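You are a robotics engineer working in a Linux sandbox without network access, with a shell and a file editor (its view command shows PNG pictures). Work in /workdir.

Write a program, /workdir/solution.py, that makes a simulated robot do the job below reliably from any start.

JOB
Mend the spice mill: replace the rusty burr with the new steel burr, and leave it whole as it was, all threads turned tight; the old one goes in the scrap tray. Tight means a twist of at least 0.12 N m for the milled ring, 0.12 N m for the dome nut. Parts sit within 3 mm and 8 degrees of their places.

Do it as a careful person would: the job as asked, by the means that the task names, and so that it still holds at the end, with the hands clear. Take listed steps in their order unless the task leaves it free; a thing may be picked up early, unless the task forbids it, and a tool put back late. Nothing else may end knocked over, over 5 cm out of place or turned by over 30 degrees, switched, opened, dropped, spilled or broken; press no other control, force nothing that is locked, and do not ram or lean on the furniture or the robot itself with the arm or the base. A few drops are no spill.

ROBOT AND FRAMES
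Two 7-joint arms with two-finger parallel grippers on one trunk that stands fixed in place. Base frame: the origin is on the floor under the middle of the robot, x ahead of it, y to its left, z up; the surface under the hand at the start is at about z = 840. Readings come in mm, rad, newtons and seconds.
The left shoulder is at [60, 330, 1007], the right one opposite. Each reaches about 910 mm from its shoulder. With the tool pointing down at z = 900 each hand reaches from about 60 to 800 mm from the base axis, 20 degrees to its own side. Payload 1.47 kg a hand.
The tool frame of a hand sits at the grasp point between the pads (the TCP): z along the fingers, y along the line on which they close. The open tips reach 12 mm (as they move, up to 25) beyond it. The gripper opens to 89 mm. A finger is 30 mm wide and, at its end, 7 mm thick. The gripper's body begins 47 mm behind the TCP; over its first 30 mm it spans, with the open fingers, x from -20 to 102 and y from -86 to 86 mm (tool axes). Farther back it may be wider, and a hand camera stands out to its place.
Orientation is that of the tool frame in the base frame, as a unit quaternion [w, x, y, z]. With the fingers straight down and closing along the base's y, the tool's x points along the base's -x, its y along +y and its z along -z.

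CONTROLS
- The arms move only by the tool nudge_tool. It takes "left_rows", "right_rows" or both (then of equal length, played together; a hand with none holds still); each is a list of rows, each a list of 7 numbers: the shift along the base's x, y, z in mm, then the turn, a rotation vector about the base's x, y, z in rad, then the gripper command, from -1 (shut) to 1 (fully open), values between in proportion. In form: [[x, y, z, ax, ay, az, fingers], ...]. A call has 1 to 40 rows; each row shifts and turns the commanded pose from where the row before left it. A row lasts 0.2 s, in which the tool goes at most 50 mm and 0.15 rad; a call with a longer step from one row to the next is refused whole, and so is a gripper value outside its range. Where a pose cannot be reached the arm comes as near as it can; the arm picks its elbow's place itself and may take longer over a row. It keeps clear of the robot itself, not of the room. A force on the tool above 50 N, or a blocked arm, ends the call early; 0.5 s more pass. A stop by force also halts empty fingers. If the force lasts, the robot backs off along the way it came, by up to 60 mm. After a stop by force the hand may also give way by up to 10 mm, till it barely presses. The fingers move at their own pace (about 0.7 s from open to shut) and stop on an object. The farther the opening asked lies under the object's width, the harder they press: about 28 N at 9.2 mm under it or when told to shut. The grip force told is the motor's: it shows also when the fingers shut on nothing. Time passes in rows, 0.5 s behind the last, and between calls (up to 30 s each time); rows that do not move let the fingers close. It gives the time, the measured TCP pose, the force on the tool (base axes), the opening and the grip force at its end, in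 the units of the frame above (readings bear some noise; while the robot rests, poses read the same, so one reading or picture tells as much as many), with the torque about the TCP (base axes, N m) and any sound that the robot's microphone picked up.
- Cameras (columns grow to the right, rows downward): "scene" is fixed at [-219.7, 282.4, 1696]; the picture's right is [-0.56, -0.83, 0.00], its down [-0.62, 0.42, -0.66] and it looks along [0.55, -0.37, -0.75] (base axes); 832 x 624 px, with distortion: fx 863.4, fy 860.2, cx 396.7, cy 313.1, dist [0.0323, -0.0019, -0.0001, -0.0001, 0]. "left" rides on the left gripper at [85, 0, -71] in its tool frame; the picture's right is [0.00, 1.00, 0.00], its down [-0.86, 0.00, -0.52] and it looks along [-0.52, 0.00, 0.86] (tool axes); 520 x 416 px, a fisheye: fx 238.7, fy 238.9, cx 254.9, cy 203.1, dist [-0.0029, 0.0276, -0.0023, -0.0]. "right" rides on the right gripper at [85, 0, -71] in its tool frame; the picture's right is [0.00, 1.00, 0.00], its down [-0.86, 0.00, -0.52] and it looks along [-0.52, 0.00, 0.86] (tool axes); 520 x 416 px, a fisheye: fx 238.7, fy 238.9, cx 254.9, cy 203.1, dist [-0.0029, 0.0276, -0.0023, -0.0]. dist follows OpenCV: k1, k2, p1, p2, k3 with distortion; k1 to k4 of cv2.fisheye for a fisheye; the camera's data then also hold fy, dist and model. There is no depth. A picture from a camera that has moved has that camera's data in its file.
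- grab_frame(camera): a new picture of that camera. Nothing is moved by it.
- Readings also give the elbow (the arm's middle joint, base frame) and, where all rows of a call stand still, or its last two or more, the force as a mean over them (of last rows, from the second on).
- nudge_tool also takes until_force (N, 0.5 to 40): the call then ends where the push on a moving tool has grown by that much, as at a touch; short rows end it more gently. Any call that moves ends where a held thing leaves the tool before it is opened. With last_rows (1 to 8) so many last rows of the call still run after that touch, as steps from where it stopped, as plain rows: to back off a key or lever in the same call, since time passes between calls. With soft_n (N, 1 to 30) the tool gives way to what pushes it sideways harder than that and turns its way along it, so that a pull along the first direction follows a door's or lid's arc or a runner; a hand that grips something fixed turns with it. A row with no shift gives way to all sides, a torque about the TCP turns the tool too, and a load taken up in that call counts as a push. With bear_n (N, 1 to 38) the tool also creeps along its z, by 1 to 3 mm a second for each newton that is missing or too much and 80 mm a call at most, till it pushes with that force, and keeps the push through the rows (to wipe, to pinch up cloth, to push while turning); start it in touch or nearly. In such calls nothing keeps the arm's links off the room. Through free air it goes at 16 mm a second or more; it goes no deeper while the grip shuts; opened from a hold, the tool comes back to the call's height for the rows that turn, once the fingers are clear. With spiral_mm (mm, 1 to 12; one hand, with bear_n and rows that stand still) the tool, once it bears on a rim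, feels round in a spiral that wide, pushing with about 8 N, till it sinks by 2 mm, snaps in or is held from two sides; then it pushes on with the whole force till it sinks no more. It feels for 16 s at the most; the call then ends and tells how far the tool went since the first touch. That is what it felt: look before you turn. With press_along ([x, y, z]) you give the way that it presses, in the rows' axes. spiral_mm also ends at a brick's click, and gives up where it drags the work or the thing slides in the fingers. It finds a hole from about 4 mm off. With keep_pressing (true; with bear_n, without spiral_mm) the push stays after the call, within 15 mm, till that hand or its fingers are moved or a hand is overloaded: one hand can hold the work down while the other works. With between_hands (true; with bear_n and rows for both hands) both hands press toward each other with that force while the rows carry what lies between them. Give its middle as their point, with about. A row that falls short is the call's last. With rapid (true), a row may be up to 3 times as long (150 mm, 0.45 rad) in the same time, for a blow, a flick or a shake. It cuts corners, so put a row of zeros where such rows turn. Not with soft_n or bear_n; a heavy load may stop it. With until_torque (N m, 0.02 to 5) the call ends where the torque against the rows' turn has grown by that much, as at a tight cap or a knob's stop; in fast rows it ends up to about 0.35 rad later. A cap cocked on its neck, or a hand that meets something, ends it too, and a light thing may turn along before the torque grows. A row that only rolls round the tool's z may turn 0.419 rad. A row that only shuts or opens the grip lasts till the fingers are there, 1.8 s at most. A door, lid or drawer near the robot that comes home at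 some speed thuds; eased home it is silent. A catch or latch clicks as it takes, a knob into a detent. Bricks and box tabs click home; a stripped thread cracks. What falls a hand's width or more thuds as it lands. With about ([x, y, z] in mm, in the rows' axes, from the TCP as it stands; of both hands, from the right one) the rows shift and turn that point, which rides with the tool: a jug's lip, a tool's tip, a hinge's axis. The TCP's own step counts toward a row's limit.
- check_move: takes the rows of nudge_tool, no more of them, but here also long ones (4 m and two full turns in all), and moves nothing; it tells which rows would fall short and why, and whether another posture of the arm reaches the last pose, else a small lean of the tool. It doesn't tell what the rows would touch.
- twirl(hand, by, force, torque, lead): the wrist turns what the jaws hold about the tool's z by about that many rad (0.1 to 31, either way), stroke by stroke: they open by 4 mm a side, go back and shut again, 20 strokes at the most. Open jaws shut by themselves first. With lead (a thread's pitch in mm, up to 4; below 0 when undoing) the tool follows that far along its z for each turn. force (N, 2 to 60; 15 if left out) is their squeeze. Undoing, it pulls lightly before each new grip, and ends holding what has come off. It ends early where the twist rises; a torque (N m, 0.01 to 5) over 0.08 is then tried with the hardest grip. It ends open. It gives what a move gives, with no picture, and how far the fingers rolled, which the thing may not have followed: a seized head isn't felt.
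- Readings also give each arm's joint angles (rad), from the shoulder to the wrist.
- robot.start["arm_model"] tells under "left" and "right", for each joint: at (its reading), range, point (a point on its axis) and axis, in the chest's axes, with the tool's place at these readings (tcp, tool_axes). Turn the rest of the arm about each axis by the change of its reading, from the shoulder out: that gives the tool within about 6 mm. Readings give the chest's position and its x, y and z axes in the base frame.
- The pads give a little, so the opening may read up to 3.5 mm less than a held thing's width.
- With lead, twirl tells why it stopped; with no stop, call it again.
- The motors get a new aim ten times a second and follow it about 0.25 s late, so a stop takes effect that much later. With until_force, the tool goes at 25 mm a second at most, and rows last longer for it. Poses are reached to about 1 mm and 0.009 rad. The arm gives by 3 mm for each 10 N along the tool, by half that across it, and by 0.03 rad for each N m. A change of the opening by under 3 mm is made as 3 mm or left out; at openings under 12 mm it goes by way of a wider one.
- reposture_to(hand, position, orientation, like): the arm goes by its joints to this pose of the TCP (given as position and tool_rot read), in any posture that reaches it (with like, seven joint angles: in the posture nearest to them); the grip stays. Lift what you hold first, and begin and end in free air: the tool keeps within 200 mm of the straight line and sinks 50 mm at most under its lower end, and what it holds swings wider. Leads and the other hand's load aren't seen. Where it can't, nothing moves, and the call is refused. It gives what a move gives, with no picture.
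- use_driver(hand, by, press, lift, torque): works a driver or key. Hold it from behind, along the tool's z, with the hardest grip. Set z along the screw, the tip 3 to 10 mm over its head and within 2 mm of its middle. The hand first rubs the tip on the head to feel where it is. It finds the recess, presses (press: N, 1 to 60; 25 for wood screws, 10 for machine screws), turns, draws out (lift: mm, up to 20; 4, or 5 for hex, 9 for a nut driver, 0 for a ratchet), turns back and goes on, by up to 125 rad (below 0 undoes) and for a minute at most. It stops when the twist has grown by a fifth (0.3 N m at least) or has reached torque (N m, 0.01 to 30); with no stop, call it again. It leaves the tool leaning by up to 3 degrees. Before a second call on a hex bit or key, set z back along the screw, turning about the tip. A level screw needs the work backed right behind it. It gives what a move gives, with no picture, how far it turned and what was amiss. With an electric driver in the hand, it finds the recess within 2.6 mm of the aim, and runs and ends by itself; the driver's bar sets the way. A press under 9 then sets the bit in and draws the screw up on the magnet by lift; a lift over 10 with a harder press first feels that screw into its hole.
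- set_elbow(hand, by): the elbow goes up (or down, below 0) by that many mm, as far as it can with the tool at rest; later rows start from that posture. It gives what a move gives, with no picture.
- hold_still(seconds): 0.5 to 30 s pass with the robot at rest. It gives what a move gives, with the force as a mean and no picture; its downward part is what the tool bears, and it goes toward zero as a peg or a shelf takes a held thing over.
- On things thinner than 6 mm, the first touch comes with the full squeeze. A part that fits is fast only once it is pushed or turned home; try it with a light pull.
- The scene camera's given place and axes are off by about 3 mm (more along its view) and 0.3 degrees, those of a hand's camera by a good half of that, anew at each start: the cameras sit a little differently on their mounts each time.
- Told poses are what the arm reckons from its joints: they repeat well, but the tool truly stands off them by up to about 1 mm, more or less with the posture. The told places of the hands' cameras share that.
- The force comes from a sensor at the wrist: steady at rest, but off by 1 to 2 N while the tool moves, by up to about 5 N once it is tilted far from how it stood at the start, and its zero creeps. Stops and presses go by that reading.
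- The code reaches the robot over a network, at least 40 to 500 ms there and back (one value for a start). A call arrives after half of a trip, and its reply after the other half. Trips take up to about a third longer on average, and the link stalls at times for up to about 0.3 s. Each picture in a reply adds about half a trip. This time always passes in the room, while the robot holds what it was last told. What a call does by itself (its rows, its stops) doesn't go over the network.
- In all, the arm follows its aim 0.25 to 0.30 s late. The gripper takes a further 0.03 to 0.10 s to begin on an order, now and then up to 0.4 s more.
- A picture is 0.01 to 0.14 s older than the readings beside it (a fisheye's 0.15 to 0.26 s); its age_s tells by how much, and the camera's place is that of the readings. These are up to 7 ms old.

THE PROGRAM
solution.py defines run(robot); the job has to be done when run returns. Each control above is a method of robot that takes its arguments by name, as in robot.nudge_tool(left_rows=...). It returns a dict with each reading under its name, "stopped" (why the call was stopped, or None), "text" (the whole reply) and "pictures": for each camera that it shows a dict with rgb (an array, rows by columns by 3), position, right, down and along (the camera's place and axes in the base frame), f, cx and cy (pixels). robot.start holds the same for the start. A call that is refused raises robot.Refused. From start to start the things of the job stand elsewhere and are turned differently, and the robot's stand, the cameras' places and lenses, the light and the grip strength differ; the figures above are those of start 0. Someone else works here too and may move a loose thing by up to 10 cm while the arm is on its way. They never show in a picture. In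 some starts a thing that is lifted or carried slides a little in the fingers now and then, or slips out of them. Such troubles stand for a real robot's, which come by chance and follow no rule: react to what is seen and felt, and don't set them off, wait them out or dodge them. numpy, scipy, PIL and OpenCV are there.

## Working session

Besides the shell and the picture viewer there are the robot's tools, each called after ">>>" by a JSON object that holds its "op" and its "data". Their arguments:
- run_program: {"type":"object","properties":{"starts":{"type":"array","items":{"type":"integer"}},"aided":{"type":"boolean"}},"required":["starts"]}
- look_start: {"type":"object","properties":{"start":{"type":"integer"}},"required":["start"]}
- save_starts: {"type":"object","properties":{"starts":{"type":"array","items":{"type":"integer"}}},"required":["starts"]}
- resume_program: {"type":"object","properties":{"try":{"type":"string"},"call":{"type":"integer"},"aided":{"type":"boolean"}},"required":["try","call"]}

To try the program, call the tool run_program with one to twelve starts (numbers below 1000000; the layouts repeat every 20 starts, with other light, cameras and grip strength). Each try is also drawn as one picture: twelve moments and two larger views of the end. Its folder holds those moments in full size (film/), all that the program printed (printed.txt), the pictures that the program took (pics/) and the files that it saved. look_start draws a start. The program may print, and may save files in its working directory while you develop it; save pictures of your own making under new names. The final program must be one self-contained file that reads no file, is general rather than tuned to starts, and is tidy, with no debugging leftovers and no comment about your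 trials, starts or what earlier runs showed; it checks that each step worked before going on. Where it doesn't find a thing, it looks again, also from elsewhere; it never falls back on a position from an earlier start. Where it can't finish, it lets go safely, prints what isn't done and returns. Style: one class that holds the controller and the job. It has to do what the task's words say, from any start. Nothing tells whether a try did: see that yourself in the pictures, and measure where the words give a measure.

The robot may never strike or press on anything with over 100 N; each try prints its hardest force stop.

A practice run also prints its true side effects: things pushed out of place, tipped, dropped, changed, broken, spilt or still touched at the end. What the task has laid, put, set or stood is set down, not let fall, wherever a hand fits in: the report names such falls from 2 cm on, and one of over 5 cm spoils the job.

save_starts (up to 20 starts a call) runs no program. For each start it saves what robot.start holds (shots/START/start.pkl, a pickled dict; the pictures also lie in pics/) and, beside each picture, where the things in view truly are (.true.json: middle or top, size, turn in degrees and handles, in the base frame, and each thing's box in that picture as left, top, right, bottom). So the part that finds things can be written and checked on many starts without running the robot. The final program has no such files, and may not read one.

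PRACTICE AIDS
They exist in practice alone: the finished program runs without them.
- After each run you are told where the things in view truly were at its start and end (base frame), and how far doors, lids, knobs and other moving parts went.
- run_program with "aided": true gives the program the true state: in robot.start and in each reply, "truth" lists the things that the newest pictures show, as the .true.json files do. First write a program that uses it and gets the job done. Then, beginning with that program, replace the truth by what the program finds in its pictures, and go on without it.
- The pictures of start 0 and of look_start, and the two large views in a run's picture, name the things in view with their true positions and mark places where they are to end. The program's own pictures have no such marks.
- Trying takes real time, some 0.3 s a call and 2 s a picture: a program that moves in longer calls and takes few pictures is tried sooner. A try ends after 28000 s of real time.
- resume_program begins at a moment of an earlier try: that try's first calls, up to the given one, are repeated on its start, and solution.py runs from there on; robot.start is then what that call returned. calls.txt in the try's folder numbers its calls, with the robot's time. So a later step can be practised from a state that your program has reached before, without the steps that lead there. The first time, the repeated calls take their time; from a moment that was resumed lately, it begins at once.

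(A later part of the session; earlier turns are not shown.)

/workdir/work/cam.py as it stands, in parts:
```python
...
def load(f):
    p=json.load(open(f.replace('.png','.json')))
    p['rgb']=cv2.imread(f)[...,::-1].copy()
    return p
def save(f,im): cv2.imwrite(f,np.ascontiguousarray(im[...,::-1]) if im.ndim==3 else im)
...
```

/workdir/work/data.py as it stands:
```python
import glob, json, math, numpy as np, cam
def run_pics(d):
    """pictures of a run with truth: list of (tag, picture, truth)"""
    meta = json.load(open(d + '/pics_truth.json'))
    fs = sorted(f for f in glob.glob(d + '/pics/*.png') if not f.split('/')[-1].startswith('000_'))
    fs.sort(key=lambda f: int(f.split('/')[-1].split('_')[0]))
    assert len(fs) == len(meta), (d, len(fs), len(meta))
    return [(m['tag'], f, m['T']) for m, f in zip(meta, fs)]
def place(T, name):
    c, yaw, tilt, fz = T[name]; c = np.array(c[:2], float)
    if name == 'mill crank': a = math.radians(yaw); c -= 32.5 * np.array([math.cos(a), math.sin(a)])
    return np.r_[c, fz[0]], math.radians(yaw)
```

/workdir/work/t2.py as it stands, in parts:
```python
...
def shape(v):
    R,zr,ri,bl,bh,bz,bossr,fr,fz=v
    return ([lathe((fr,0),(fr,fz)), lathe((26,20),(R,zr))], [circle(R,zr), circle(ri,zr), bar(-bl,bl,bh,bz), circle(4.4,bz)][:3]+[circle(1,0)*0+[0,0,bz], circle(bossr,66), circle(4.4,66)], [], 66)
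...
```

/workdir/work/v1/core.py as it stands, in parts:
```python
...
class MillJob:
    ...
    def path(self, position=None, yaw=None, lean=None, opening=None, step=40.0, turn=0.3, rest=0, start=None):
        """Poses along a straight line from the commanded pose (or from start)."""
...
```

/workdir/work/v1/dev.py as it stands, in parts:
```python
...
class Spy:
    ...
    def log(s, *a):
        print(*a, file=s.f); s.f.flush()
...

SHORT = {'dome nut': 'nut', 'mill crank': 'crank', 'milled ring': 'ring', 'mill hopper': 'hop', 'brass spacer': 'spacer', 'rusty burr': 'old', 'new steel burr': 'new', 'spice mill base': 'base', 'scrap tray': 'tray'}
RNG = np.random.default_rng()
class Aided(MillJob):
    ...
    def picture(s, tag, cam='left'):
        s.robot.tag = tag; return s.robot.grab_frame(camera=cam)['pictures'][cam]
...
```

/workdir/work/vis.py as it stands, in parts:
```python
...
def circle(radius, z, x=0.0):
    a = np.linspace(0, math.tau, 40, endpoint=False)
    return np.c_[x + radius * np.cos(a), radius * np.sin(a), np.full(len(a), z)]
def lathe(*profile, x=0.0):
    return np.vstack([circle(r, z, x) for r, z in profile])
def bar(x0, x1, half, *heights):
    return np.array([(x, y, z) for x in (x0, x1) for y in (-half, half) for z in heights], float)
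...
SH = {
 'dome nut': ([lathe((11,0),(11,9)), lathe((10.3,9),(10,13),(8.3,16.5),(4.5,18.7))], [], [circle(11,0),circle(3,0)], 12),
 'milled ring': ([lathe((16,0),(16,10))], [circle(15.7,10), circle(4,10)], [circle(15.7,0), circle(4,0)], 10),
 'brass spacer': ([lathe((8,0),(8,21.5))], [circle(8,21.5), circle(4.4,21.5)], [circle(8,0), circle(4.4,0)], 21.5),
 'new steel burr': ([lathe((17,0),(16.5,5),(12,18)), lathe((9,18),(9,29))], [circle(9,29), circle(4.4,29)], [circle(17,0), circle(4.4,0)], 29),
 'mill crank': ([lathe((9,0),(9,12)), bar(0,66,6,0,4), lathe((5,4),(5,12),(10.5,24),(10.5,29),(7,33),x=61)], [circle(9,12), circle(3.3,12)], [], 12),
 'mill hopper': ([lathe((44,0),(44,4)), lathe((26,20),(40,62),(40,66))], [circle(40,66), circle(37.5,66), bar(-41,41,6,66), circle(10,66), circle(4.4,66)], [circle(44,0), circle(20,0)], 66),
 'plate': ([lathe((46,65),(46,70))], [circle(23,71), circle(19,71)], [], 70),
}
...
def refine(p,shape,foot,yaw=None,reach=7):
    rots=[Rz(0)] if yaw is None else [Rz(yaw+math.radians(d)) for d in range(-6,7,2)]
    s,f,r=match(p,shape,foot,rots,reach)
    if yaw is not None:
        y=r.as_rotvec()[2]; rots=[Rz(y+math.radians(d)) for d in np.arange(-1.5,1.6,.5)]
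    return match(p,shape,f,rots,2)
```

View /workdir/work/o.png

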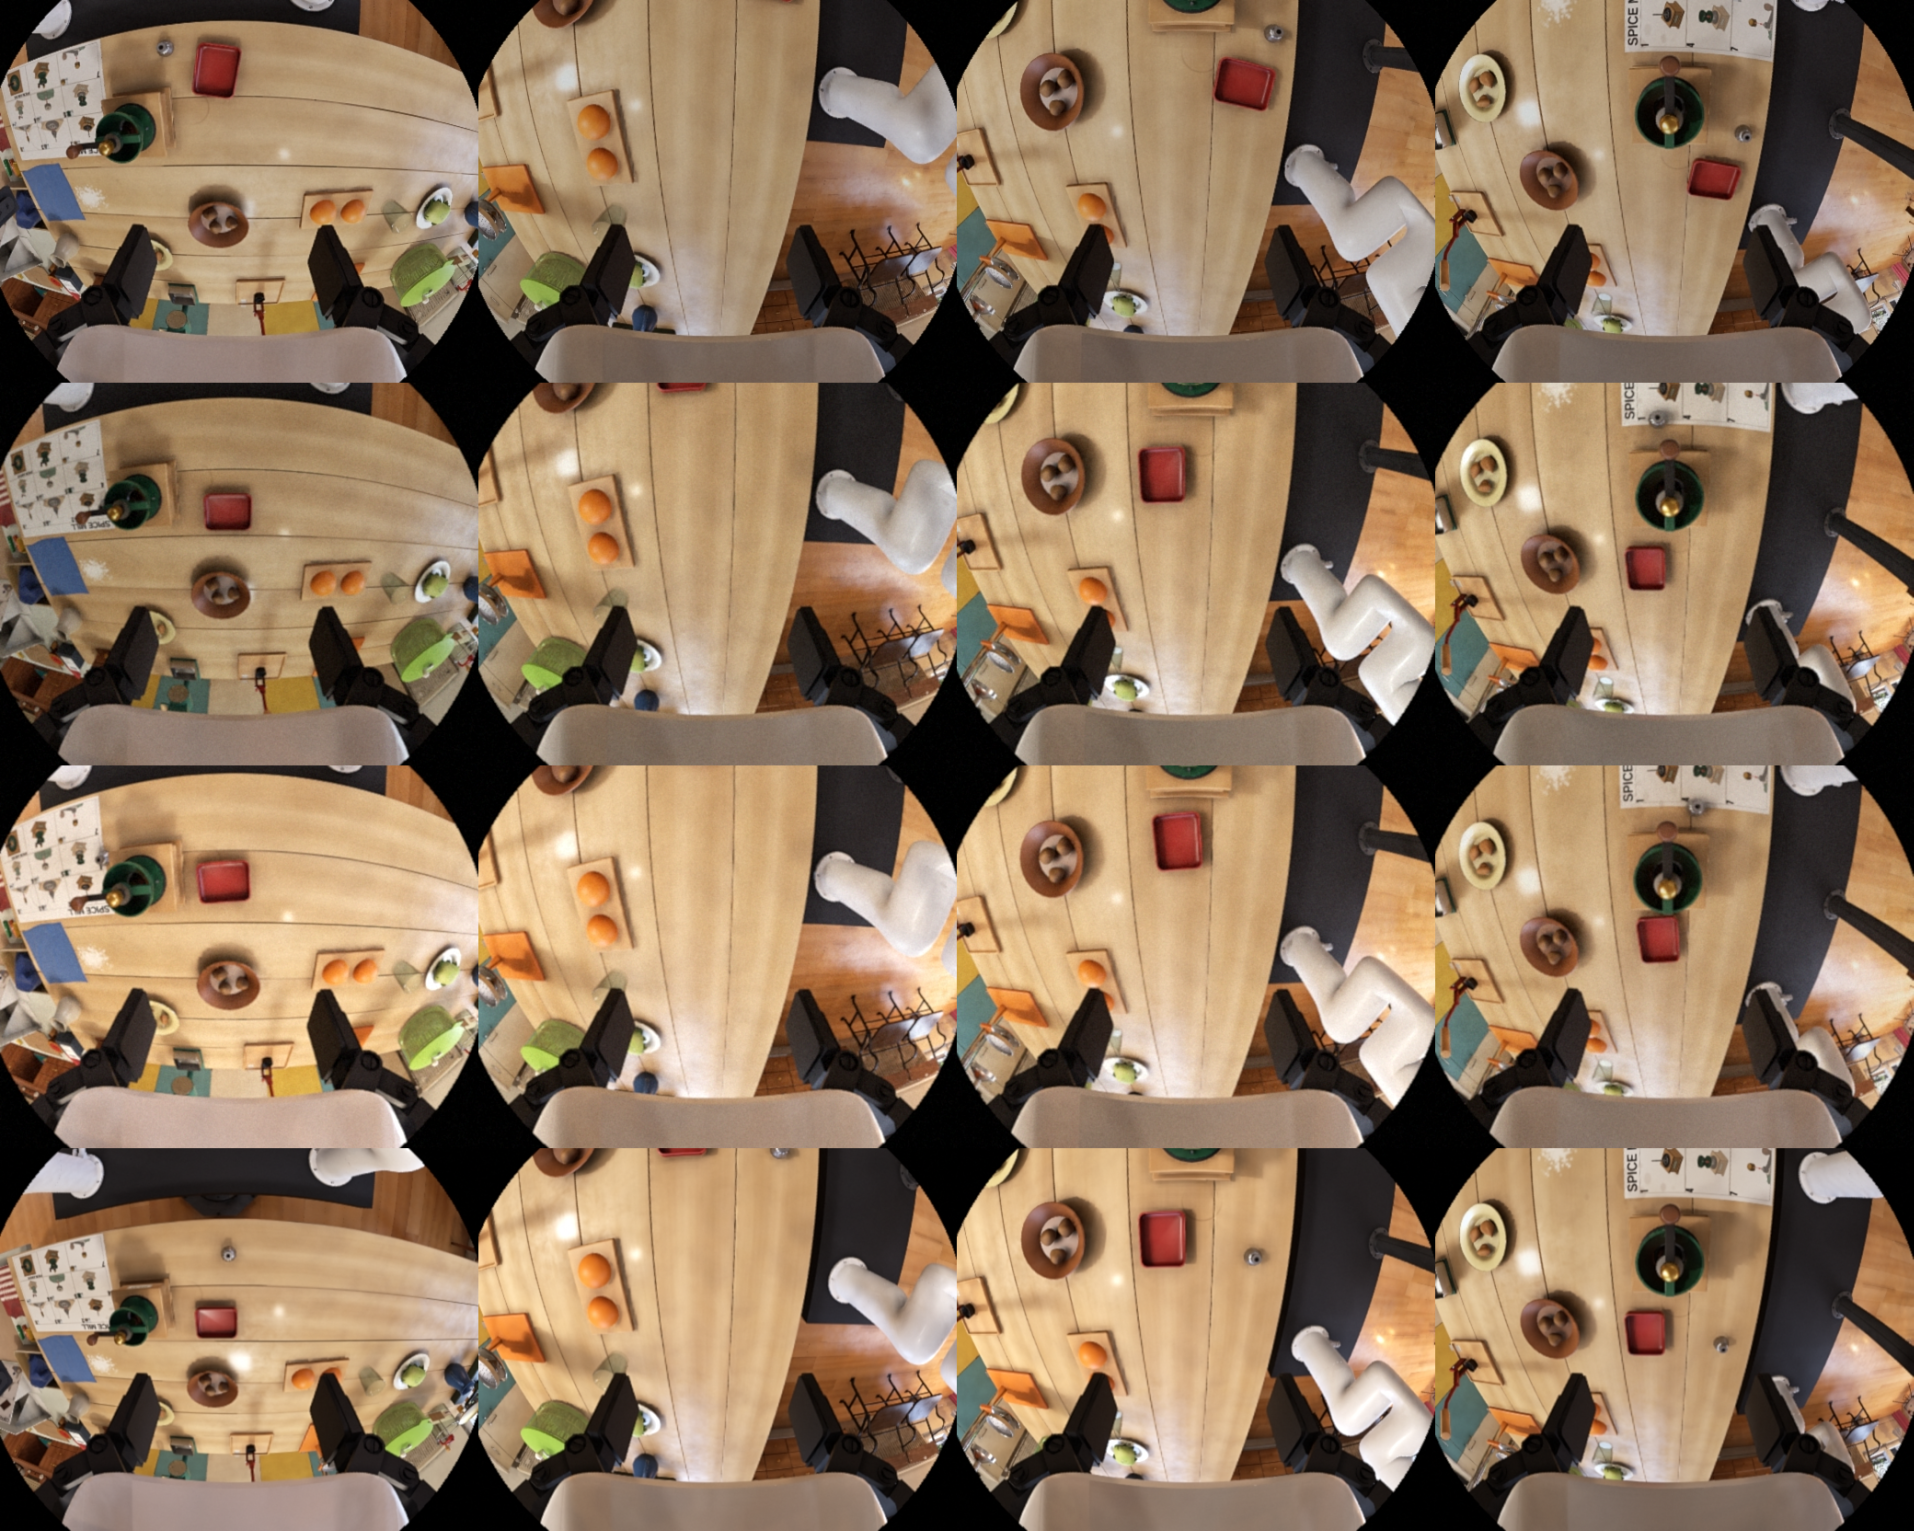

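```bash
cd /workdir/work; python - <<'E'
import re
s=open('vis.py').read()
s=re.sub(r" 'mill hopper': .*\n"," 'mill hopper': ([lathe((43.5,0),(43.5,4)), lathe((26,20),(43,56))], [circle(43,56), circle(40.5,56), bar(-43.5,43.5,6,60), circle(.1,66), circle(10,66), circle(4.4,66)], [circle(43.5,0), circle(20,0)], 60),\n",s)
s=s.replace("lathe((46,65),(46,70))], [circle(23,71), circle(19,71)]","lathe((47,65),(47,70))], [circle(23,71), circle(19,71)]")
open('vis.py','w').write(s)
E
sed -n 74,100p ../runs/017_start0/log.txt | cut -c1-170
cat > t3.py <<'E'
import data,cam,glob,numpy as np,cv2,vis,math,json,re
from collections import defaultdict
np.set_printoptions(precision=1,suppress=True,linewidth=200)
R=defaultdict(list)
for d in sorted(glob.glob('../runs/017_start*')):
    P=data.run_pics(d); meta=json.load(open(d+'/pics_truth.json')); L=open(d+'/log.txt').read().split('\n')
    def after(n,pat):
        i=[k for k,l in enumerate(L) if l.startswith('%d '%n)][0]
        for l in L[i:]:
            if pat in l: return l
    def before(n,pat):
        i=[k for k,l in enumerate(L) if l.startswith('%d '%n)][0]
        for l in L[:i][::-1]:
            if pat in l: return l
    ax=lambda l: np.array(l.split('axis [')[1].split(']')[0].split(),float)
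    row={}; rel={}
    for (tag,f,T),m in zip(P,meta):
        w=tag.split(' '); name=' '.join(w[1:-1]); p=None
        if w[0]=='after' and w[-1]=='table':
            l=before(m['n'],'release'); rel[name]=np.array(l.split(' p ')[1].split()[:2],float)
        if w[0]!='look': continue
        p=cam.load(f)
        if w[-1]=='mill':
            l=before(m['n'],'DONE') or after(m['n'],'DONE'); a=ax(l)
            jobs={'dome nut':['dome nut','mill hopper'],'mill crank':['mill hopper'],'milled ring':['milled ring','mill hopper'],'mill hopper':['mill hopper'],'brass spacer':['plate','brass spacer'],'rusty burr':['plate']}[name]
            for j in jobs:
                c,yaw=data.place(T,j if j!='plate' else 'spice mill base')
                s,x,_=vis.refine(p,vis.SH[j],c,yaw if j=='mill hopper' else None); row[name[-5:]+':'+j[-6:]]=np.r_[x[:2]-a,s]
        elif name in rel and T[name][2]<5:
            c,yaw=data.place(T,name); s,x,_=vis.refine(p,vis.SH[name],c,yaw if name in('mill hopper','mill crank') else None)
            if np.abs(x[:2]-rel[name]).max()<6: row['table:'+name[-6:]]=np.r_[x[:2]-rel[name],s]
    ref=row['opper:hopper'][:2] if 'opper:hopper' in row else None
    if ref is None: continue
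    print(d[-7:],ref)
    for k,v in row.items(): R[k].append(v-np.r_[ref,0])
for k,v in R.items(): v=np.array(v); print('%-14s n%2d'%(k,len(v)),'mean',v.mean(0).round(2).tolist(),'sd',v.std(0).round(2).tolist(),'min s',v[:,2].min().round(2))
E
python t3.py
```

```text
73 147.1 travel<set_down p 370.3 -28.8 1060.5 F 0.9 -0.2 -0.5 tz 0.01 w 21.5 q 0.41 2.2 
74 152.3 travel<set_down p 401.3 171.5 1061.6 F 0.7 -0.1 0.2 tz 0.01 w 21.5 q 0.49 -1.13 
75 154.1 travel<set_down p 401.8 171.3 879.8 F 0.9 -0.5 -0.1 tz 0.0 w 21.5 q 0.49 -1.13 
   ## above dome nut 0 nut [401, 171] y-156 t0 z850 foot [401.8 171.2 853.5] axis [370.16 -30.  ]
76 154.1 PIC left slid dome nut
77 156.8 set_down<carry p 402.1 171.0 869.4 F 0.7 -0.5 0.6 tz 0.02 w 21.5 q 0.48 -1.13 stopped in row 7: FORCE
78 158.1 release<set_down p 402.1 171.0 869.4 F 0.6 -0.6 0.3 tz 0.0 w 34.5 q 0.48 -1.13 
79 159.3 set_down<carry p 401.3 171.2 910.2 F 0.4 -0.4 0.0 tz 0.01 w 34.5 q 0.48 -1.13 
80 160.5 carry<run p 401.3 171.2 909.7 F 0.6 -0.3 0.0 tz 0.0 w 34.5 q 0.48 -1.13 
81 160.5 PIC left after dome nut table
   ## DONE 20 81 nut [401, 171] y-156 t0 z840 132 s axis [370.16 -30.  ] base [370, -30] y-90 t0 z840 crank [370, -63] y-89 t6 z980 0.0
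82 163.1 travel<look_at p 401.1 170.8 1063.7 F 0.6 -0.2 -0.1 tz 0.02 w 34.5 q 0.48 -1.13 
83 165.1 travel<look_at p 369.1 -30.1 1062.9 F 0.1 -0.6 0.1 tz 0.01 w 48.4 q 0.63 -0.71 
84 166.3 look_at<take p 369.1 -29.6 1063.0 F 0.4 -0.5 0.3 tz 0.01 w 48.4 q 0.63 -0.71 
85 166.3 PIC left look mill crank mill
   ## look crank [370, -63] y-89 t6 z980 base [370, -30] y-90 t0 z840
86 167.9 take<carry p 369.5 -30.1 1031.3 F 0.1 -0.4 0.6 tz 0.0 w 32.5 q 0.63 -0.71 
87 168.9 centre<take p 369.6 -30.2 1030.8 F 0.4 -0.4 0.3 tz 0.0 w 32.5 q 0.63 -0.71 
88 170.6 take<carry p 369.7 -30.3 1012.8 F 0.4 -0.1 0.4 tz 0.02 w 32.5 q 0.63 -0.71 
89 172.0 shut_on<take p 370.1 -30.2 1013.1 F 1.1 -0.3 0.3 tz 0.01 w 18.0 q 0.63 -0.71 
90 174.1 take<carry p 369.4 -30.3 1039.8 F 0.7 -0.4 -0.4 tz 0.0 w 18.0 q 0.62 -0.71 
91 175.2 travel<set_down p 369.4 -29.9 1046.1 F 0.2 -0.2 -0.2 tz 0.01 w 18.0 q 0.62 -0.71 
92 177.2 travel<set_down p 480.1 169.8 1046.6 F 0.9 -0.3 -0.3 tz 0.01 w 18.0 q 0.39 -1.2 
93 179.0 travel<set_down p 479.6 170.2 877.0 F 0.2 0.1 -0.2 tz 0.0 w 18.0 q 0.38 -1.2 
   ## above mill crank 0 crank [480, 137] y-89 t5 z845 foot [479.8 170.5 849.9] axis [370.16 -30.  ]
94 181.5 set_down<carry p 480.0 170.3 865.8 F 0.6 0.3 0.9 tz 0.01 w 18.0 q 0.38 -1.2 stopped in row 8: FORCE
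95 182.7 release<set_down p 480.0 170.3 865.7 F 0.5 0.0 0.3 tz 0.01 w 29.9 q 0.38 -1.2 
_start0 [2.1 1.1]
start10 [-1.  -2.1]Traceback (most recent call last):
  File "/workdir/work/t3.py", line 24, in <module>
    l=before(m['n'],'DONE') or after(m['n'],'DONE'); a=ax(l)
                                                       ~~^^^
  File "/workdir/work/t3.py", line 15, in <lambda>
    ax=lambda l: np.array(l.split('axis [')[1].split(']')[0].split(),float)
                          ^^^^^^^
AttributeError: 'NoneType' object has no attribute 'split'
```

```bash
cd /workdir/work; sed -i "s/    def after(n,pat):/    if not any('DONE' in l for l in L): continue\n    def after(n,pat):/" t3.py; python t3.py
```

```text
_start0 [2.1 1.1]
start10 [-1.  -2.1]
start17 [1.3 1. ]
start18 [2.9 1.6]
_start2 [0.8 0.2]
start21 [ 3.6 -0.5]
_start3 [ 0.1 -0.4]
_start4 [ 1.2 -3. ]
_start6 [ 1.5 -0.5]
_start8 [ 0.7 -3.8]
_start9 [-0.8  1.5]
e nut:me nut   n11 mean [0.34, -0.19, 0.74] sd [0.31, 0.54, 0.02] min s 0.72
e nut:hopper   n11 mean [0.06, 0.15, 0.67] sd [0.32, 0.33, 0.02] min s 0.64
crank:hopper   n11 mean [0.06, 0.06, 0.72] sd [0.31, 0.18, 0.02] min s 0.69
 ring:d ring   n11 mean [0.15, 0.61, 0.71] sd [0.14, 0.36, 0.03] min s 0.66
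 ring:hopper   n11 mean [-0.02, 0.03, 0.73] sd [0.19, 0.16, 0.02] min s 0.7
opper:hopper   n11 mean [0.0, 0.0, 0.83] sd [0.0, 0.0, 0.03] min s 0.79
pacer:plate    n11 mean [0.28, 0.95, 0.78] sd [0.3, 0.7, 0.02] min s 0.74
pacer:spacer   n11 mean [-0.25, 0.25, 0.45] sd [0.29, 0.28, 0.03] min s 0.41
 burr:plate    n11 mean [0.37, 1.42, 0.81] sd [0.22, 0.57, 0.01] min s 0.79
table:spacer   n10 mean [0.1, -0.09, 0.76] sd [0.34, 0.35, 0.03] min s 0.69
table:hopper   n10 mean [0.01, 0.09, 0.87] sd [0.24, 0.56, 0.04] min s 0.77
table:d ring   n 9 mean [0.13, 0.46, 0.72] sd [0.2, 0.33, 0.05] min s 0.6
table: crank   n 9 mean [-0.09, 0.16, 0.72] sd [0.37, 0.88, 0.04] min s 0.64
table:me nut   n 9 mean [0.06, 0.26, 0.74] sd [0.27, 0.45, 0.03] min s 0.69
```

```bash
mkdir -p /workdir/work/v2; cd /workdir/work/v2; cat > head.py <<'E'
"""Mend the spice mill: take it apart, swap the rusty burr for the steel one, and put it together again.

The left arm does the work. Things are found by matching their drawn outlines against the edges in the
pictures of its hand camera; the spindle's axis is then felt through the grips on the threaded parts.
"""
import math
from collections import namedtuple

import cv2
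import numpy as np
from scipy.spatial.transform import Rotation

TABLE = 840.0
SPINDLE_TOP = TABLE + 167.0
LOOKOUT = TABLE + 300.0
FULL_OPENING = 88.8
THREAD_TURNS = 6.0
WRIST_SWING = 2.2
TIME_LIMIT = 1800.0
QUARTER = math.pi / 2
UP = np.array([0.0, 0.0, 1.0])
DOWN = Rotation.from_quat([0, 1, 0, 0])

# Sizes in mm. seat: height of the foot over the table in the whole mill. hold: the foot in tool axes when
# gripped. lean: the hand's tilt, which lets it reach down beside the spindle. period: the turn after which
# the thing looks the same again, 0 if it is round. topples: the tilts in degrees at which it can also lie.
Part = namedtuple("Part", "name width radius height seat hold lean pitch period topples",
                  defaults=(None, 0.0, 0.0, 0.0, ()))
NUT = Part("dome nut", 22, 11, 19, 158, (0, 0, 27.0), pitch=1.0, topples=(90, 120, 155))
CRANK = Part("crank", 18, 9, 12, 146, (0, 0, 26.8), period=math.tau)
RING = Part("milled ring", 32, 16, 10, 136, (0, 0, 26.5), pitch=1.25, topples=(90,))
HOPPER = Part("hopper", 20, 44, 66, 70, (0, 0, 77.5), period=math.pi)
SPACER = Part("brass spacer", 16, 8, 21.5, 99, (0, 0, 33.0), topples=(90,))
OLD_BURR = Part("rusty burr", 18, 17, 29, 70, (-18.75, 0, 44.5), math.radians(30), topples=(108, 180))
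NEW_BURR = OLD_BURR._replace(name="steel burr")
PLATE = Part("mill's top plate", 94, 47, 5, 65)
TRAY = Part("scrap tray", 80, 64, 22, 0, period=math.pi)


def lathe(*profile, x=0.0):
    """Rings of points, one for each (radius, height)."""
    angles = np.linspace(0, math.tau, 40, endpoint=False)
    return np.vstack([np.c_[x + r * np.cos(angles), r * np.sin(angles), np.full(40, z)] for r, z in profile])


def slab(x0, x1, half_width, *heights):
    """Points over a level rectangle, once for each height."""
    grid = np.meshgrid(np.linspace(x0, x1, 7), np.linspace(-half_width, half_width, 7), heights)
    return np.stack(grid, -1).reshape(-1, 3)


# bodies: convex pieces. upper, lower: (piece, shade) painted on top when that end faces the camera.
# level: the height of the plainest edges.
Outline = namedtuple("Outline", "bodies upper lower level")
OUTLINES = {
    NUT: Outline([lathe((11, 0), (11, 9)), lathe((10.3, 9), (10, 13), (8.3, 16.5), (4.5, 18.7))],
                 [], [(lathe((11, 0)), 2), (lathe((3, 0)), 1)], 12),
    CRANK: Outline([lathe((9, 0), (9, 12)), slab(0, 66, 6, 0, 4),
                    lathe((5, 4), (5, 12), (10.5, 24), (10.5, 29), (7, 33), x=61)],
                   [(lathe((9, 12)), 2), (lathe((3.3, 12)), 1)], [], 12),
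    RING: Outline([lathe((16, 0), (16, 10))], [(lathe((15.7, 10)), 2), (lathe((4, 10)), 1)], [], 10),
    HOPPER: Outline([lathe((43.5, 0), (43.5, 4)), lathe((26, 20), (43, 56))],
                    [(lathe((43, 56)), 2), (lathe((40.5, 56)), 1), (slab(-43.5, 43.5, 6, 60), 2),
                     (lathe((10, 66)), 2), (lathe((4.4, 66)), 1)], [], 60),
    SPACER: Outline([lathe((8, 0), (8, 21.5))], [(lathe((8, 21.5)), 2), (lathe((4.4, 21.5)), 1)],
                    [(lathe((8, 0)), 2), (lathe((4.4, 0)), 1)], 21.5),
    OLD_BURR: Outline([lathe((17, 0), (16.5, 5), (12, 18)), lathe((9, 18), (9, 29))],
                      [(lathe((9, 29)), 2), (lathe((4.4, 29)), 1)], [(lathe((17, 0)), 2), (lathe((4.4, 0)), 1)], 29),
    PLATE: Outline([lathe((47, 0), (47, 5))], [(lathe((23, 6)), 2), (lathe((19, 6)), 1)], [], 5),
    TRAY: Outline([slab(-50, 50, 40, 0, 22)], [], [], 22),
}
OUTLINES[NEW_BURR] = OUTLINES[OLD_BURR]
Sight = namedtuple("Sight", "score foot rot")


E
cat > see.py <<'E'
    # ------------------------------------------------------------ pictures
    @staticmethod
    def plan_view(picture, middle, half, scale):
        """The level plane through middle as the fisheye sees it, in log colours; columns run along x, rows along y."""
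        steps = np.arange(-half, half + 1) / scale
        x, y = np.meshgrid(middle[0] + steps, middle[1] + steps)
        rays = np.dstack([x, y, np.full_like(x, middle[2])]) - picture["position"]
        right, down, along = (rays @ np.asarray(picture[axis]) for axis in ("right", "down", "along"))
        aside = np.maximum(np.hypot(right, down), 1e-9)
        angle = np.arctan2(aside, along)
        bent = angle * np.polyval([*picture["dist"][3::-1], 1], angle ** 2) / aside
        columns = (picture["cx"] + picture["f"] * right * bent).astype(np.float32)
        rows = (picture["cy"] + picture["fy"] * down * bent).astype(np.float32)
        view = cv2.remap(picture["rgb"].astype(np.float32), columns, rows, cv2.INTER_CUBIC)
        return np.log(np.maximum(view, 0) + 25)

    @staticmethod
    def edges(image, faint):
        """Edge directions as doubled angles, of length near 1 where the edge is well over faint."""
        image = cv2.GaussianBlur(image, (0, 0), 1.0)
        gx, gy = (np.atleast_3d(cv2.Scharr(image, cv2.CV_32F, *way, scale=1 / 32)) for way in ((1, 0), (0, 1)))
        field = np.dstack([(gx * gx - gy * gy).sum(2), (2 * gx * gy).sum(2)])
        return field / ((gx * gx + gy * gy).sum(2, keepdims=True) + faint ** 2)

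    @staticmethod
    def sketch(part, foot, rot, eye, middle):
        """The part's outline as (corners, shade) in the plane through middle, seen from eye."""
        outline = OUTLINES[part]
        facing = rot.apply(UP) @ (eye - foot) / np.linalg.norm(eye - foot)
        faces = outline.upper if facing > 0.25 else outline.lower if facing < -0.25 else []
        shapes = []
        for piece, shade in [(body, 1) for body in outline.bodies] + faces:
            rays = rot.apply(piece) + foot - eye
            shapes.append((eye[:2] - middle[:2] + rays[:, :2] * (middle[2] - eye[2]) / rays[:, 2:], shade))
        return shapes

    def match(self, picture, part, spot, rots, reach):
        """The best fit of the part, turned by one of rots and resting within reach of spot."""
        eye, points = picture["position"], np.vstack(OUTLINES[part].bodies)
        middle = spot + OUTLINES[part].level * UP
        scale = min(3.0, 2 * picture["f"] / np.linalg.norm(eye - middle))
        feet = [spot - np.r_[rot.apply(UP)[:2] * part.height / 2, rot.apply(points)[:, 2].min()] for rot in rots]
        sketches = [self.sketch(part, foot, rot, eye, middle) for foot, rot in zip(feet, rots)]
        half = 5 + int(scale * max(np.abs(corners).max() for shapes in sketches for corners, _ in shapes))
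        slack = 1 + math.ceil(reach * scale)
        view = self.plan_view(picture, middle, half + slack, scale)
        seen = self.edges(2 * view - view.mean(2, keepdims=True), 0.03)
        sights = []
        for foot, rot, shapes in zip(feet, rots, sketches):
            canvas = np.zeros((2 * half + 1,) * 2, np.uint8)
            for corners, shade in shapes:
                hull = cv2.convexHull(np.round((corners * scale + half) * 16).astype(np.int32))
                cv2.fillConvexPoly(canvas, hull, 100 * shade, cv2.LINE_AA, 4)
            drawn = self.edges(canvas.astype(np.float32), 15)
            scores = cv2.matchTemplate(seen, drawn, cv2.TM_CCORR) / np.linalg.norm(drawn, axis=2).sum()
            row, column = np.unravel_index(scores[1:-1, 1:-1].argmax(), (2 * slack - 1,) * 2)
            peak = scores[row:row + 3, column:column + 3]
            fine = [(a - c) / min(2 * (a - 2 * b + c), -1e-6) for a, b, c in (peak[1], peak[:, 1])]
            shift = (np.array([column, row]) + 1 - slack + np.clip(fine, -1, 1)) / scale
            sights.append(Sight(float(peak[1, 1]), foot + np.r_[shift, 0], rot))
        return max(sights, key=lambda sight: sight.score)

    @staticmethod
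    def spot_of(part, sight, floor):
        return np.r_[(sight.foot + sight.rot.apply(UP) * part.height / 2)[:2], floor]

    @staticmethod
    def attitudes(part, step, toppled=False):
        """The ways the part can stand, or lie, at headings that are step degrees apart."""
        span = 360 if toppled else max(1, round(math.degrees(part.period)))
        return [Rotation.from_euler("yz", [tilt, heading], degrees=True)
                for tilt in (part.topples if toppled else [0]) for heading in range(0, 1 if tilt == 180 else span, step)]

    def sight(self, picture, part, spot, rots, reach):
        """Match the part, then refine its place and attitude."""
        best = self.match(picture, part, spot, rots, reach)
        for step in np.radians([6, 3, 1.5, 0.75]):
            tipped = np.cross(UP, best.rot.apply(UP))
            axes = [UP, tipped / np.linalg.norm(tipped)] if np.linalg.norm(tipped) > 0.05 else [UP] * bool(part.period)
            rots = [best.rot] + [Rotation.from_rotvec(way * step * axis) * best.rot for axis in axes for way in (1, -1)]
            best = self.match(picture, part, self.spot_of(part, best, spot[2]), rots, 3)
        return best

    def scan(self, picture, part, middle, rots):
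        """The likeliest sights of the part within about 200 mm of middle, best first."""
        tiles = [middle + [x, y, 0] for x in range(-160, 161, 80) for y in range(-160, 161, 80)]
        rough = sorted((self.match(picture, part, tile, rots, 42) for tile in tiles), key=lambda sight: -sight.score)
        fine = [self.sight(picture, part, self.spot_of(part, sight, middle[2]), [sight.rot], 5) for sight in rough[:6]]
        return sorted(fine, key=lambda sight: -sight.score)

E
cat > t_scan.py <<'E'
import sys; sys.path.insert(0,'..')
import data,cam,glob,json,time
exec(open('head.py').read()+'class V:\n'+open('see.py').read())
v=V(); np.set_printoptions(precision=1,suppress=True,linewidth=200)
def load(f):
    p=cam.load(f); p['position']=np.array(p['position'],float); return p
def rep(tag,S,c):
    hit=[s for s in S if np.linalg.norm(s.foot[:2]-c[:2])<10]; oth=[s for s in S if np.linalg.norm(s.foot[:2]-c[:2])>=25]
    return '%s %.2f/%.2f e%.0f'%(tag,hit[0].score if hit else 0,oth[0].score if oth else 0,np.linalg.norm(hit[0].foot[:2]-c[:2]) if hit else 99)
t0=time.time()
if 'start' in sys.argv:
  for s in range(20):
    f=f'../../shots/{s}/pics/000_left.png'; T={t['name']:t for t in json.load(open(f.replace('.png','.true.json')))['things']}
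    p=load(f); out=[]
    out.append(rep('hop',v.scan(p,HOPPER,np.array([420,-60,910.]),v.attitudes(HOPPER,15)),np.array(T['mill hopper']['centre'])))
    m=np.array(T['mill hopper']['centre'][:2]+[840.])
    out.append(rep('tray',v.scan(p,TRAY,m+[0,190,0],v.attitudes(TRAY,10)),np.array(T['scrap tray']['centre'])))
    if 'new steel burr' in T: out.append(rep('burr',v.scan(p,NEW_BURR,m+[0,100,0],v.attitudes(NEW_BURR,10)),np.array(T['new steel burr']['centre'])))
    print(s,*out,round(time.time()-t0))
else:
  for d in sorted(glob.glob('../../runs/017_start*')):
    out=[]
    for tag,f,T in data.run_pics(d)[1:3]:
        p=load(f); m=np.r_[p['position'][:2],840]; m[1]+=40
        if tag=='survey2': out.append(rep('hop',v.scan(p,HOPPER,m+[0,0,70],v.attitudes(HOPPER,15)),np.array(T['mill hopper'][0])))
        else: out.append(rep('tray',v.scan(p,TRAY,m,v.attitudes(TRAY,10)),np.array(T['scrap tray'][0])))
        if 'new steel burr' in T: out.append(rep('burr',v.scan(p,NEW_BURR,m,v.attitudes(NEW_BURR,10)),np.array(T['new steel burr'][0])))
    print(d[-7:],*out,round(time.time()-t0))
E
python t_scan.py start > a.txt & python t_scan.py > b.txt; wait; cat a.txt b.txt
```

```text
0 hop 0.68/0.32 e2 tray 0.74/0.40 e2 burr 0.72/0.41 e2 6
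1 hop 0.68/0.36 e4 tray 0.73/0.36 e5 burr 0.64/0.38 e4 12
2 hop 0.72/0.35 e1 tray 0.69/0.41 e3 burr 0.70/0.47 e1 18
3 hop 0.63/0.26 e2 tray 0.72/0.48 e4 burr 0.68/0.42 e1 24
4 hop 0.65/0.33 e5 tray 0.68/0.45 e5 burr 0.71/0.33 e2 30
5 hop 0.65/0.35 e2 tray 0.73/0.49 e8 burr 0.73/0.36 e2 35
6 hop 0.72/0.36 e2 tray 0.71/0.46 e3 burr 0.73/0.49 e3 39
7 hop 0.66/0.34 e5 tray 0.66/0.42 e3 burr 0.75/0.42 e5 44
8 hop 0.61/0.27 e3 tray 0.63/0.47 e10 burr 0.83/0.42 e4 48
9 hop 0.64/0.38 e2 tray 0.00/0.45 e99 burr 0.73/0.42 e0 52
10 hop 0.66/0.34 e2 tray 0.73/0.45 e8 burr 0.71/0.46 e3 56
11 hop 0.68/0.37 e2 tray 0.77/0.43 e8 burr 0.74/0.41 e3 62
12 hop 0.72/0.37 e2 tray 0.76/0.39 e7 burr 0.61/0.47 e1 66
13 hop 0.70/0.38 e4 tray 0.76/0.41 e4 burr 0.79/0.46 e3 71
14 hop 0.63/0.32 e7 tray 0.71/0.44 e7 burr 0.72/0.37 e1 75
15 hop 0.66/0.31 e2 tray 0.75/0.48 e5 burr 0.66/0.39 e1 81
16 hop 0.67/0.36 e3 tray 0.73/0.44 e9 burr 0.00/0.47 e99 85
17 hop 0.70/0.34 e1 tray 0.71/0.38 e4 burr 0.00/0.45 e99 89
18 hop 0.60/0.34 e3 tray 0.68/0.48 e5 burr 0.65/0.42 e3 93
19 hop 0.64/0.34 e5 tray 0.71/0.41 e6 burr 0.67/0.43 e2 98
_start0 tray 0.72/0.45 e2 burr 0.71/0.28 e2 hop 0.73/0.37 e2 burr 0.74/0.44 e2 7
start10 tray 0.00/0.44 e99 burr 0.73/0.29 e2 hop 0.72/0.38 e2 burr 0.73/0.45 e4 14
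start16 tray 0.68/0.45 e1 burr 0.00/0.30 e99 hop 0.72/0.38 e2 burr 0.55/0.42 e2 21
start17 tray 0.73/0.42 e1 burr 0.00/0.31 e99 hop 0.71/0.35 e2 burr 0.35/0.43 e2 28
start18 tray 0.69/0.46 e4 burr 0.66/0.31 e5 hop 0.73/0.38 e4 burr 0.63/0.47 e5 33
_start2 tray 0.64/0.46 e1 burr 0.70/0.27 e3 hop 0.73/0.37 e1 burr 0.75/0.46 e3 39
start21 tray 0.63/0.46 e5 burr 0.61/0.31 e6 hop 0.69/0.36 e5 burr 0.61/0.43 e5 45
_start3 tray 0.72/0.44 e1 burr 0.70/0.33 e1 hop 0.71/0.41 e1 burr 0.65/0.46 e2 50
_start4 tray 0.71/0.43 e4 burr 0.72/0.30 e2 hop 0.73/0.38 e1 burr 0.74/0.49 e3 56
_start6 tray 0.70/0.46 e1 burr 0.70/0.28 e2 hop 0.73/0.37 e2 burr 0.76/0.47 e3 62
_start8 tray 0.68/0.43 e4 burr 0.72/0.29 e4 hop 0.74/0.36 e4 burr 0.75/0.47 e4 68
_start9 tray 0.76/0.44 e1 burr 0.70/0.28 e1 hop 0.74/0.42 e1 burr 0.00/0.49 e99 74
```

```bash
cd /workdir/work/v2; cat > lib.py <<'E'
import sys; sys.path.insert(0,'..')
import data,cam,glob,json,time
exec(open('head.py').read()+'class V:\n'+open('see.py').read())
v=V(); np.set_printoptions(precision=1,suppress=True,linewidth=200)
def load(f):
    p=cam.load(f); p['position']=np.array(p['position'],float); return p
def overlay(p,part,s,size=380,half=None,draw=True):
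    mid=np.r_[s.foot[:2],s.foot[2]]+s.rot.apply(UP)*part.height/2
    sh=v.sketch(part,s.foot,s.rot,p['position'],mid)
    half=half or 8+max(np.abs(c).max() for c,_ in sh); sc=size/2/half
    im=np.clip(np.exp(v.plan_view(p,mid,size//2,sc))-25,0,255).astype(np.uint8)
    cv=np.zeros(im.shape[:2],np.uint8)
    for c,shade in sh: cv2.fillConvexPoly(cv,cv2.convexHull(np.round((c*sc+size//2)*16).astype(np.int32)),100*shade,8,4)
    if draw: im[cv2.Canny(cv,40,80)>0]=(0,255,255)
    im=np.ascontiguousarray(im[::-1]); cv2.putText(im,'%.2f'%s.score,(4,18),0,0.6,(255,255,255),2)
    return im
def grid(ims,cols,f='../o.png'):
    ims=list(ims)
    while len(ims)%cols: ims.append(ims[0]*0)
    cam.save(f,np.vstack([np.hstack(ims[i:i+cols]) for i in range(0,len(ims),cols)]))
E
cat > t4.py <<'E'
from lib import *
ims=[]
for d in sorted(glob.glob('../../runs/017_start*'))[:4]:
    for tag,f,T in data.run_pics(d):
        if tag in('survey1','after rusty burr table'):
            p=load(f); c,yaw=data.place(T,'scrap tray'); s=v.sight(p,TRAY,c,[Rotation.from_euler('z',yaw)],12)
            print(tag,s.score,s.foot-c); ims.append(overlay(p,TRAY,s,460))
grid(ims,4)
E
python t4.py
```

```text
survey1 0.7221778035163879 [ 1.6 -0.7  0. ]
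after rusty burr table 0.5500407814979553 [1.4 0.1 0. ]
survey1 0.7037221789360046 [-0.6 -2.2  0. ]
after rusty burr table 0.46246615052223206 [10.9 -3.7  0. ]
survey1 0.6831846237182617 [0.5 0.5 0. ]
survey1 0.7311674356460571 [1.  0.6 0. ]
after rusty burr table 0.4396457374095917 [-1.2 -1.6  0. ]
```

View /workdir/work/o.png

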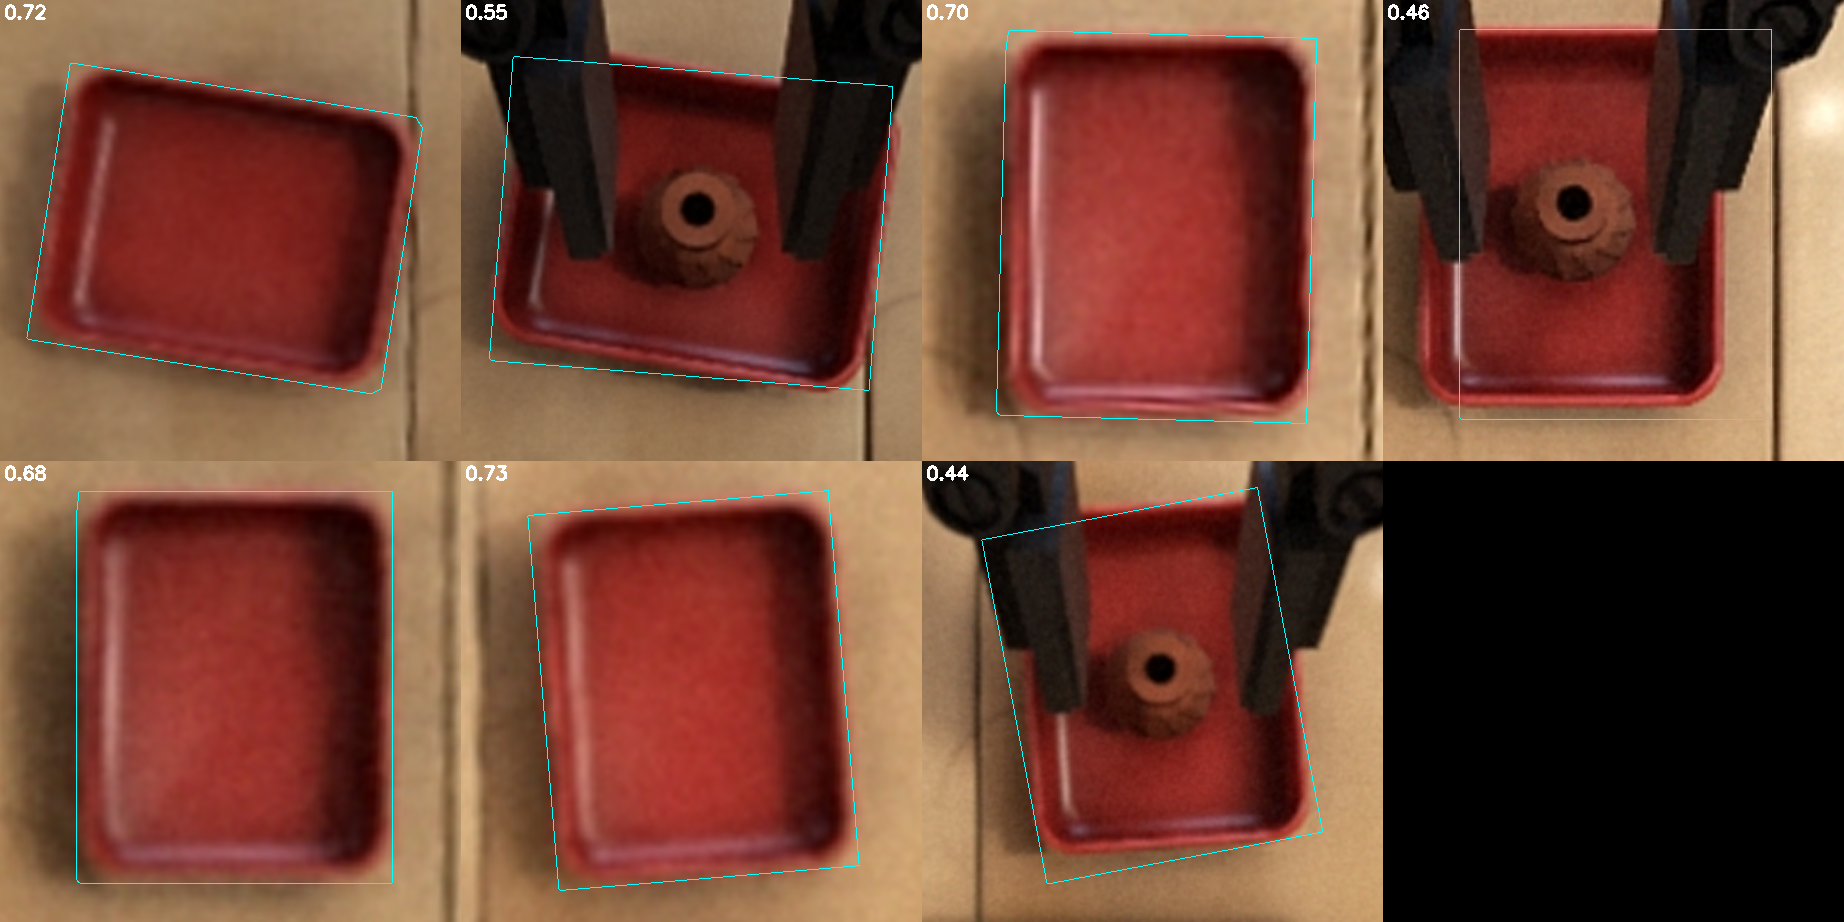

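```bash
cd /workdir/work/v2; sed -i '/^TRAY = /d; /^    TRAY: /d' head.py; cat >> see.py <<'E'
    def redness(self, picture, middle, half):
        """How much redder than its surroundings each millimetre of a plan view is."""
        red = cv2.GaussianBlur(self.plan_view(picture, middle, half, 1.0), (0, 0), 1.5) @ [1, -2, 1]
        return red - np.median(red)

    def tray_in(self, picture, middle):
        """The middle of the tray's floor, if a red oblong of its size is in view."""
        mask = (self.redness(picture, np.r_[middle[:2], TABLE + 15], 250) > 0.5).astype(np.uint8)
        for contour in cv2.findContours(mask, cv2.RETR_EXTERNAL, cv2.CHAIN_APPROX_SIMPLE)[0]:
            centre, sides, _ = cv2.minAreaRect(contour)
            if np.abs(np.sort(sides) - TRAY_SIZE).max() < 14 and cv2.contourArea(contour) > 0.6 * np.prod(sides):
                return np.r_[middle[:2] + centre - 250, TABLE + 4]
        return None

    def room_in(self, picture, middle, half):
        """For each point of a plan view at 2 mm a pixel: how far bare table reaches around it."""
        view = self.plan_view(picture, np.r_[middle[:2], TABLE], half, 0.5)
        view = cv2.medianBlur(view, 5)
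        colour = view - view.mean(2, keepdims=True)
        odd = np.linalg.norm(colour - np.median(colour, (0, 1)), axis=2) > 0.15
        steep = np.ptp([cv2.dilate(view, np.ones((3, 3))), cv2.erode(view, np.ones((3, 3)))], axis=0).max(2) > 0.2
        return 2 * cv2.distanceTransform((~(odd | steep)).astype(np.uint8), cv2.DIST_L2, 5)

E
sed -i 's/^FULL_OPENING = 88.8/TRAY_SIZE = (80.0, 100.0)\nFULL_OPENING = 88.8/' head.py
cat > t5.py <<'E'
from lib import *
E=[];ims=[]
for s in range(20):
    f=f'../../shots/{s}/pics/000_left.png'; T={t['name']:t for t in json.load(open(f.replace('.png','.true.json')))['things']}
    m=np.array(T['mill hopper']['centre'][:2]+[840.]); t=v.tray_in(load(f),m+[0,150,0]); E.append(None if t is None else (t-T['scrap tray']['centre'])[:2].round().tolist())
print(E); E=[]
for d in sorted(glob.glob('../../runs/017_start*')):
    for tag,f,T in data.run_pics(d):
        if tag in('survey1','survey2','after rusty burr table'):
            p=load(f); c,yaw=data.place(T,'scrap tray'); t=v.tray_in(p,c+[30,-20,0]); E.append((tag[:1]+tag[-1],None if t is None else (t-c)[:2].round().tolist()))
        if tag=='survey0':
            p=load(f); m=np.array(T['spice mill base'][0],float)+[0,340,0]; r=v.room_in(p,m,100)
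            im=np.clip(np.exp(v.plan_view(p,np.r_[m[:2],840],100,.5))-25,0,255).astype(np.uint8); im[r==0]=im[r==0]//2+[0,0,127]; im[(r>58)&(r<61)]=(0,255,0)
            ims.append(cv2.resize(im[::-1],None,fx=2,fy=2))
print(E); grid(ims,4)
E
python t5.py
```

```text
[[0.0, -2.0], [-5.0, 0.0], [-1.0, -2.0], [-3.0, -0.0], [0.0, 0.0], [1.0, -0.0], [0.0, -4.0], [4.0, -0.0], [-3.0, -5.0], [-3.0, -1.0], [-3.0, -3.0], [0.0, -3.0], [-0.0, 0.0], [-4.0, 0.0], [0.0, 1.0], [-0.0, -2.0], [1.0, -0.0], [0.0, -3.0], [2.0, -1.0], [-2.0, 0.0]]
[('s1', [1.0, -0.0]), ('s2', [1.0, -0.0]), ('ae', [2.0, 2.0]), ('s1', [0.0, -2.0]), ('s2', [0.0, -3.0]), ('ae', [-0.0, -1.0]), ('s1', [1.0, 2.0]), ('s2', [1.0, 1.0]), ('s1', [1.0, 1.0]), ('s2', [1.0, 1.0]), ('ae', [2.0, 3.0]), ('s1', [2.0, 3.0]), ('s2', [3.0, 2.0]), ('ae', [2.0, 3.0]), ('s1', [1.0, 1.0]), ('s2', [2.0, 0.0]), ('ae', [1.0, 2.0]), ('s1', [4.0, -1.0]), ('s2', [5.0, -3.0]), ('ae', [4.0, 1.0]), ('s1', [0.0, 0.0]), ('s2', [0.0, -1.0]), ('ae', [0.0, 2.0]), ('s1', [0.0, 1.0]), ('s2', [1.0, -2.0]), ('ae', [1.0, -1.0]), ('s1', [1.0, 1.0]), ('s2', [2.0, 1.0]), ('ae', [2.0, 2.0]), ('s1', [1.0, -3.0]), ('s2', [2.0, -5.0]), ('ae', [1.0, -2.0]), ('s1', [-0.0, 1.0]), ('s2', [-1.0, -1.0]), ('ae', [-2.0, 3.0])]
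```

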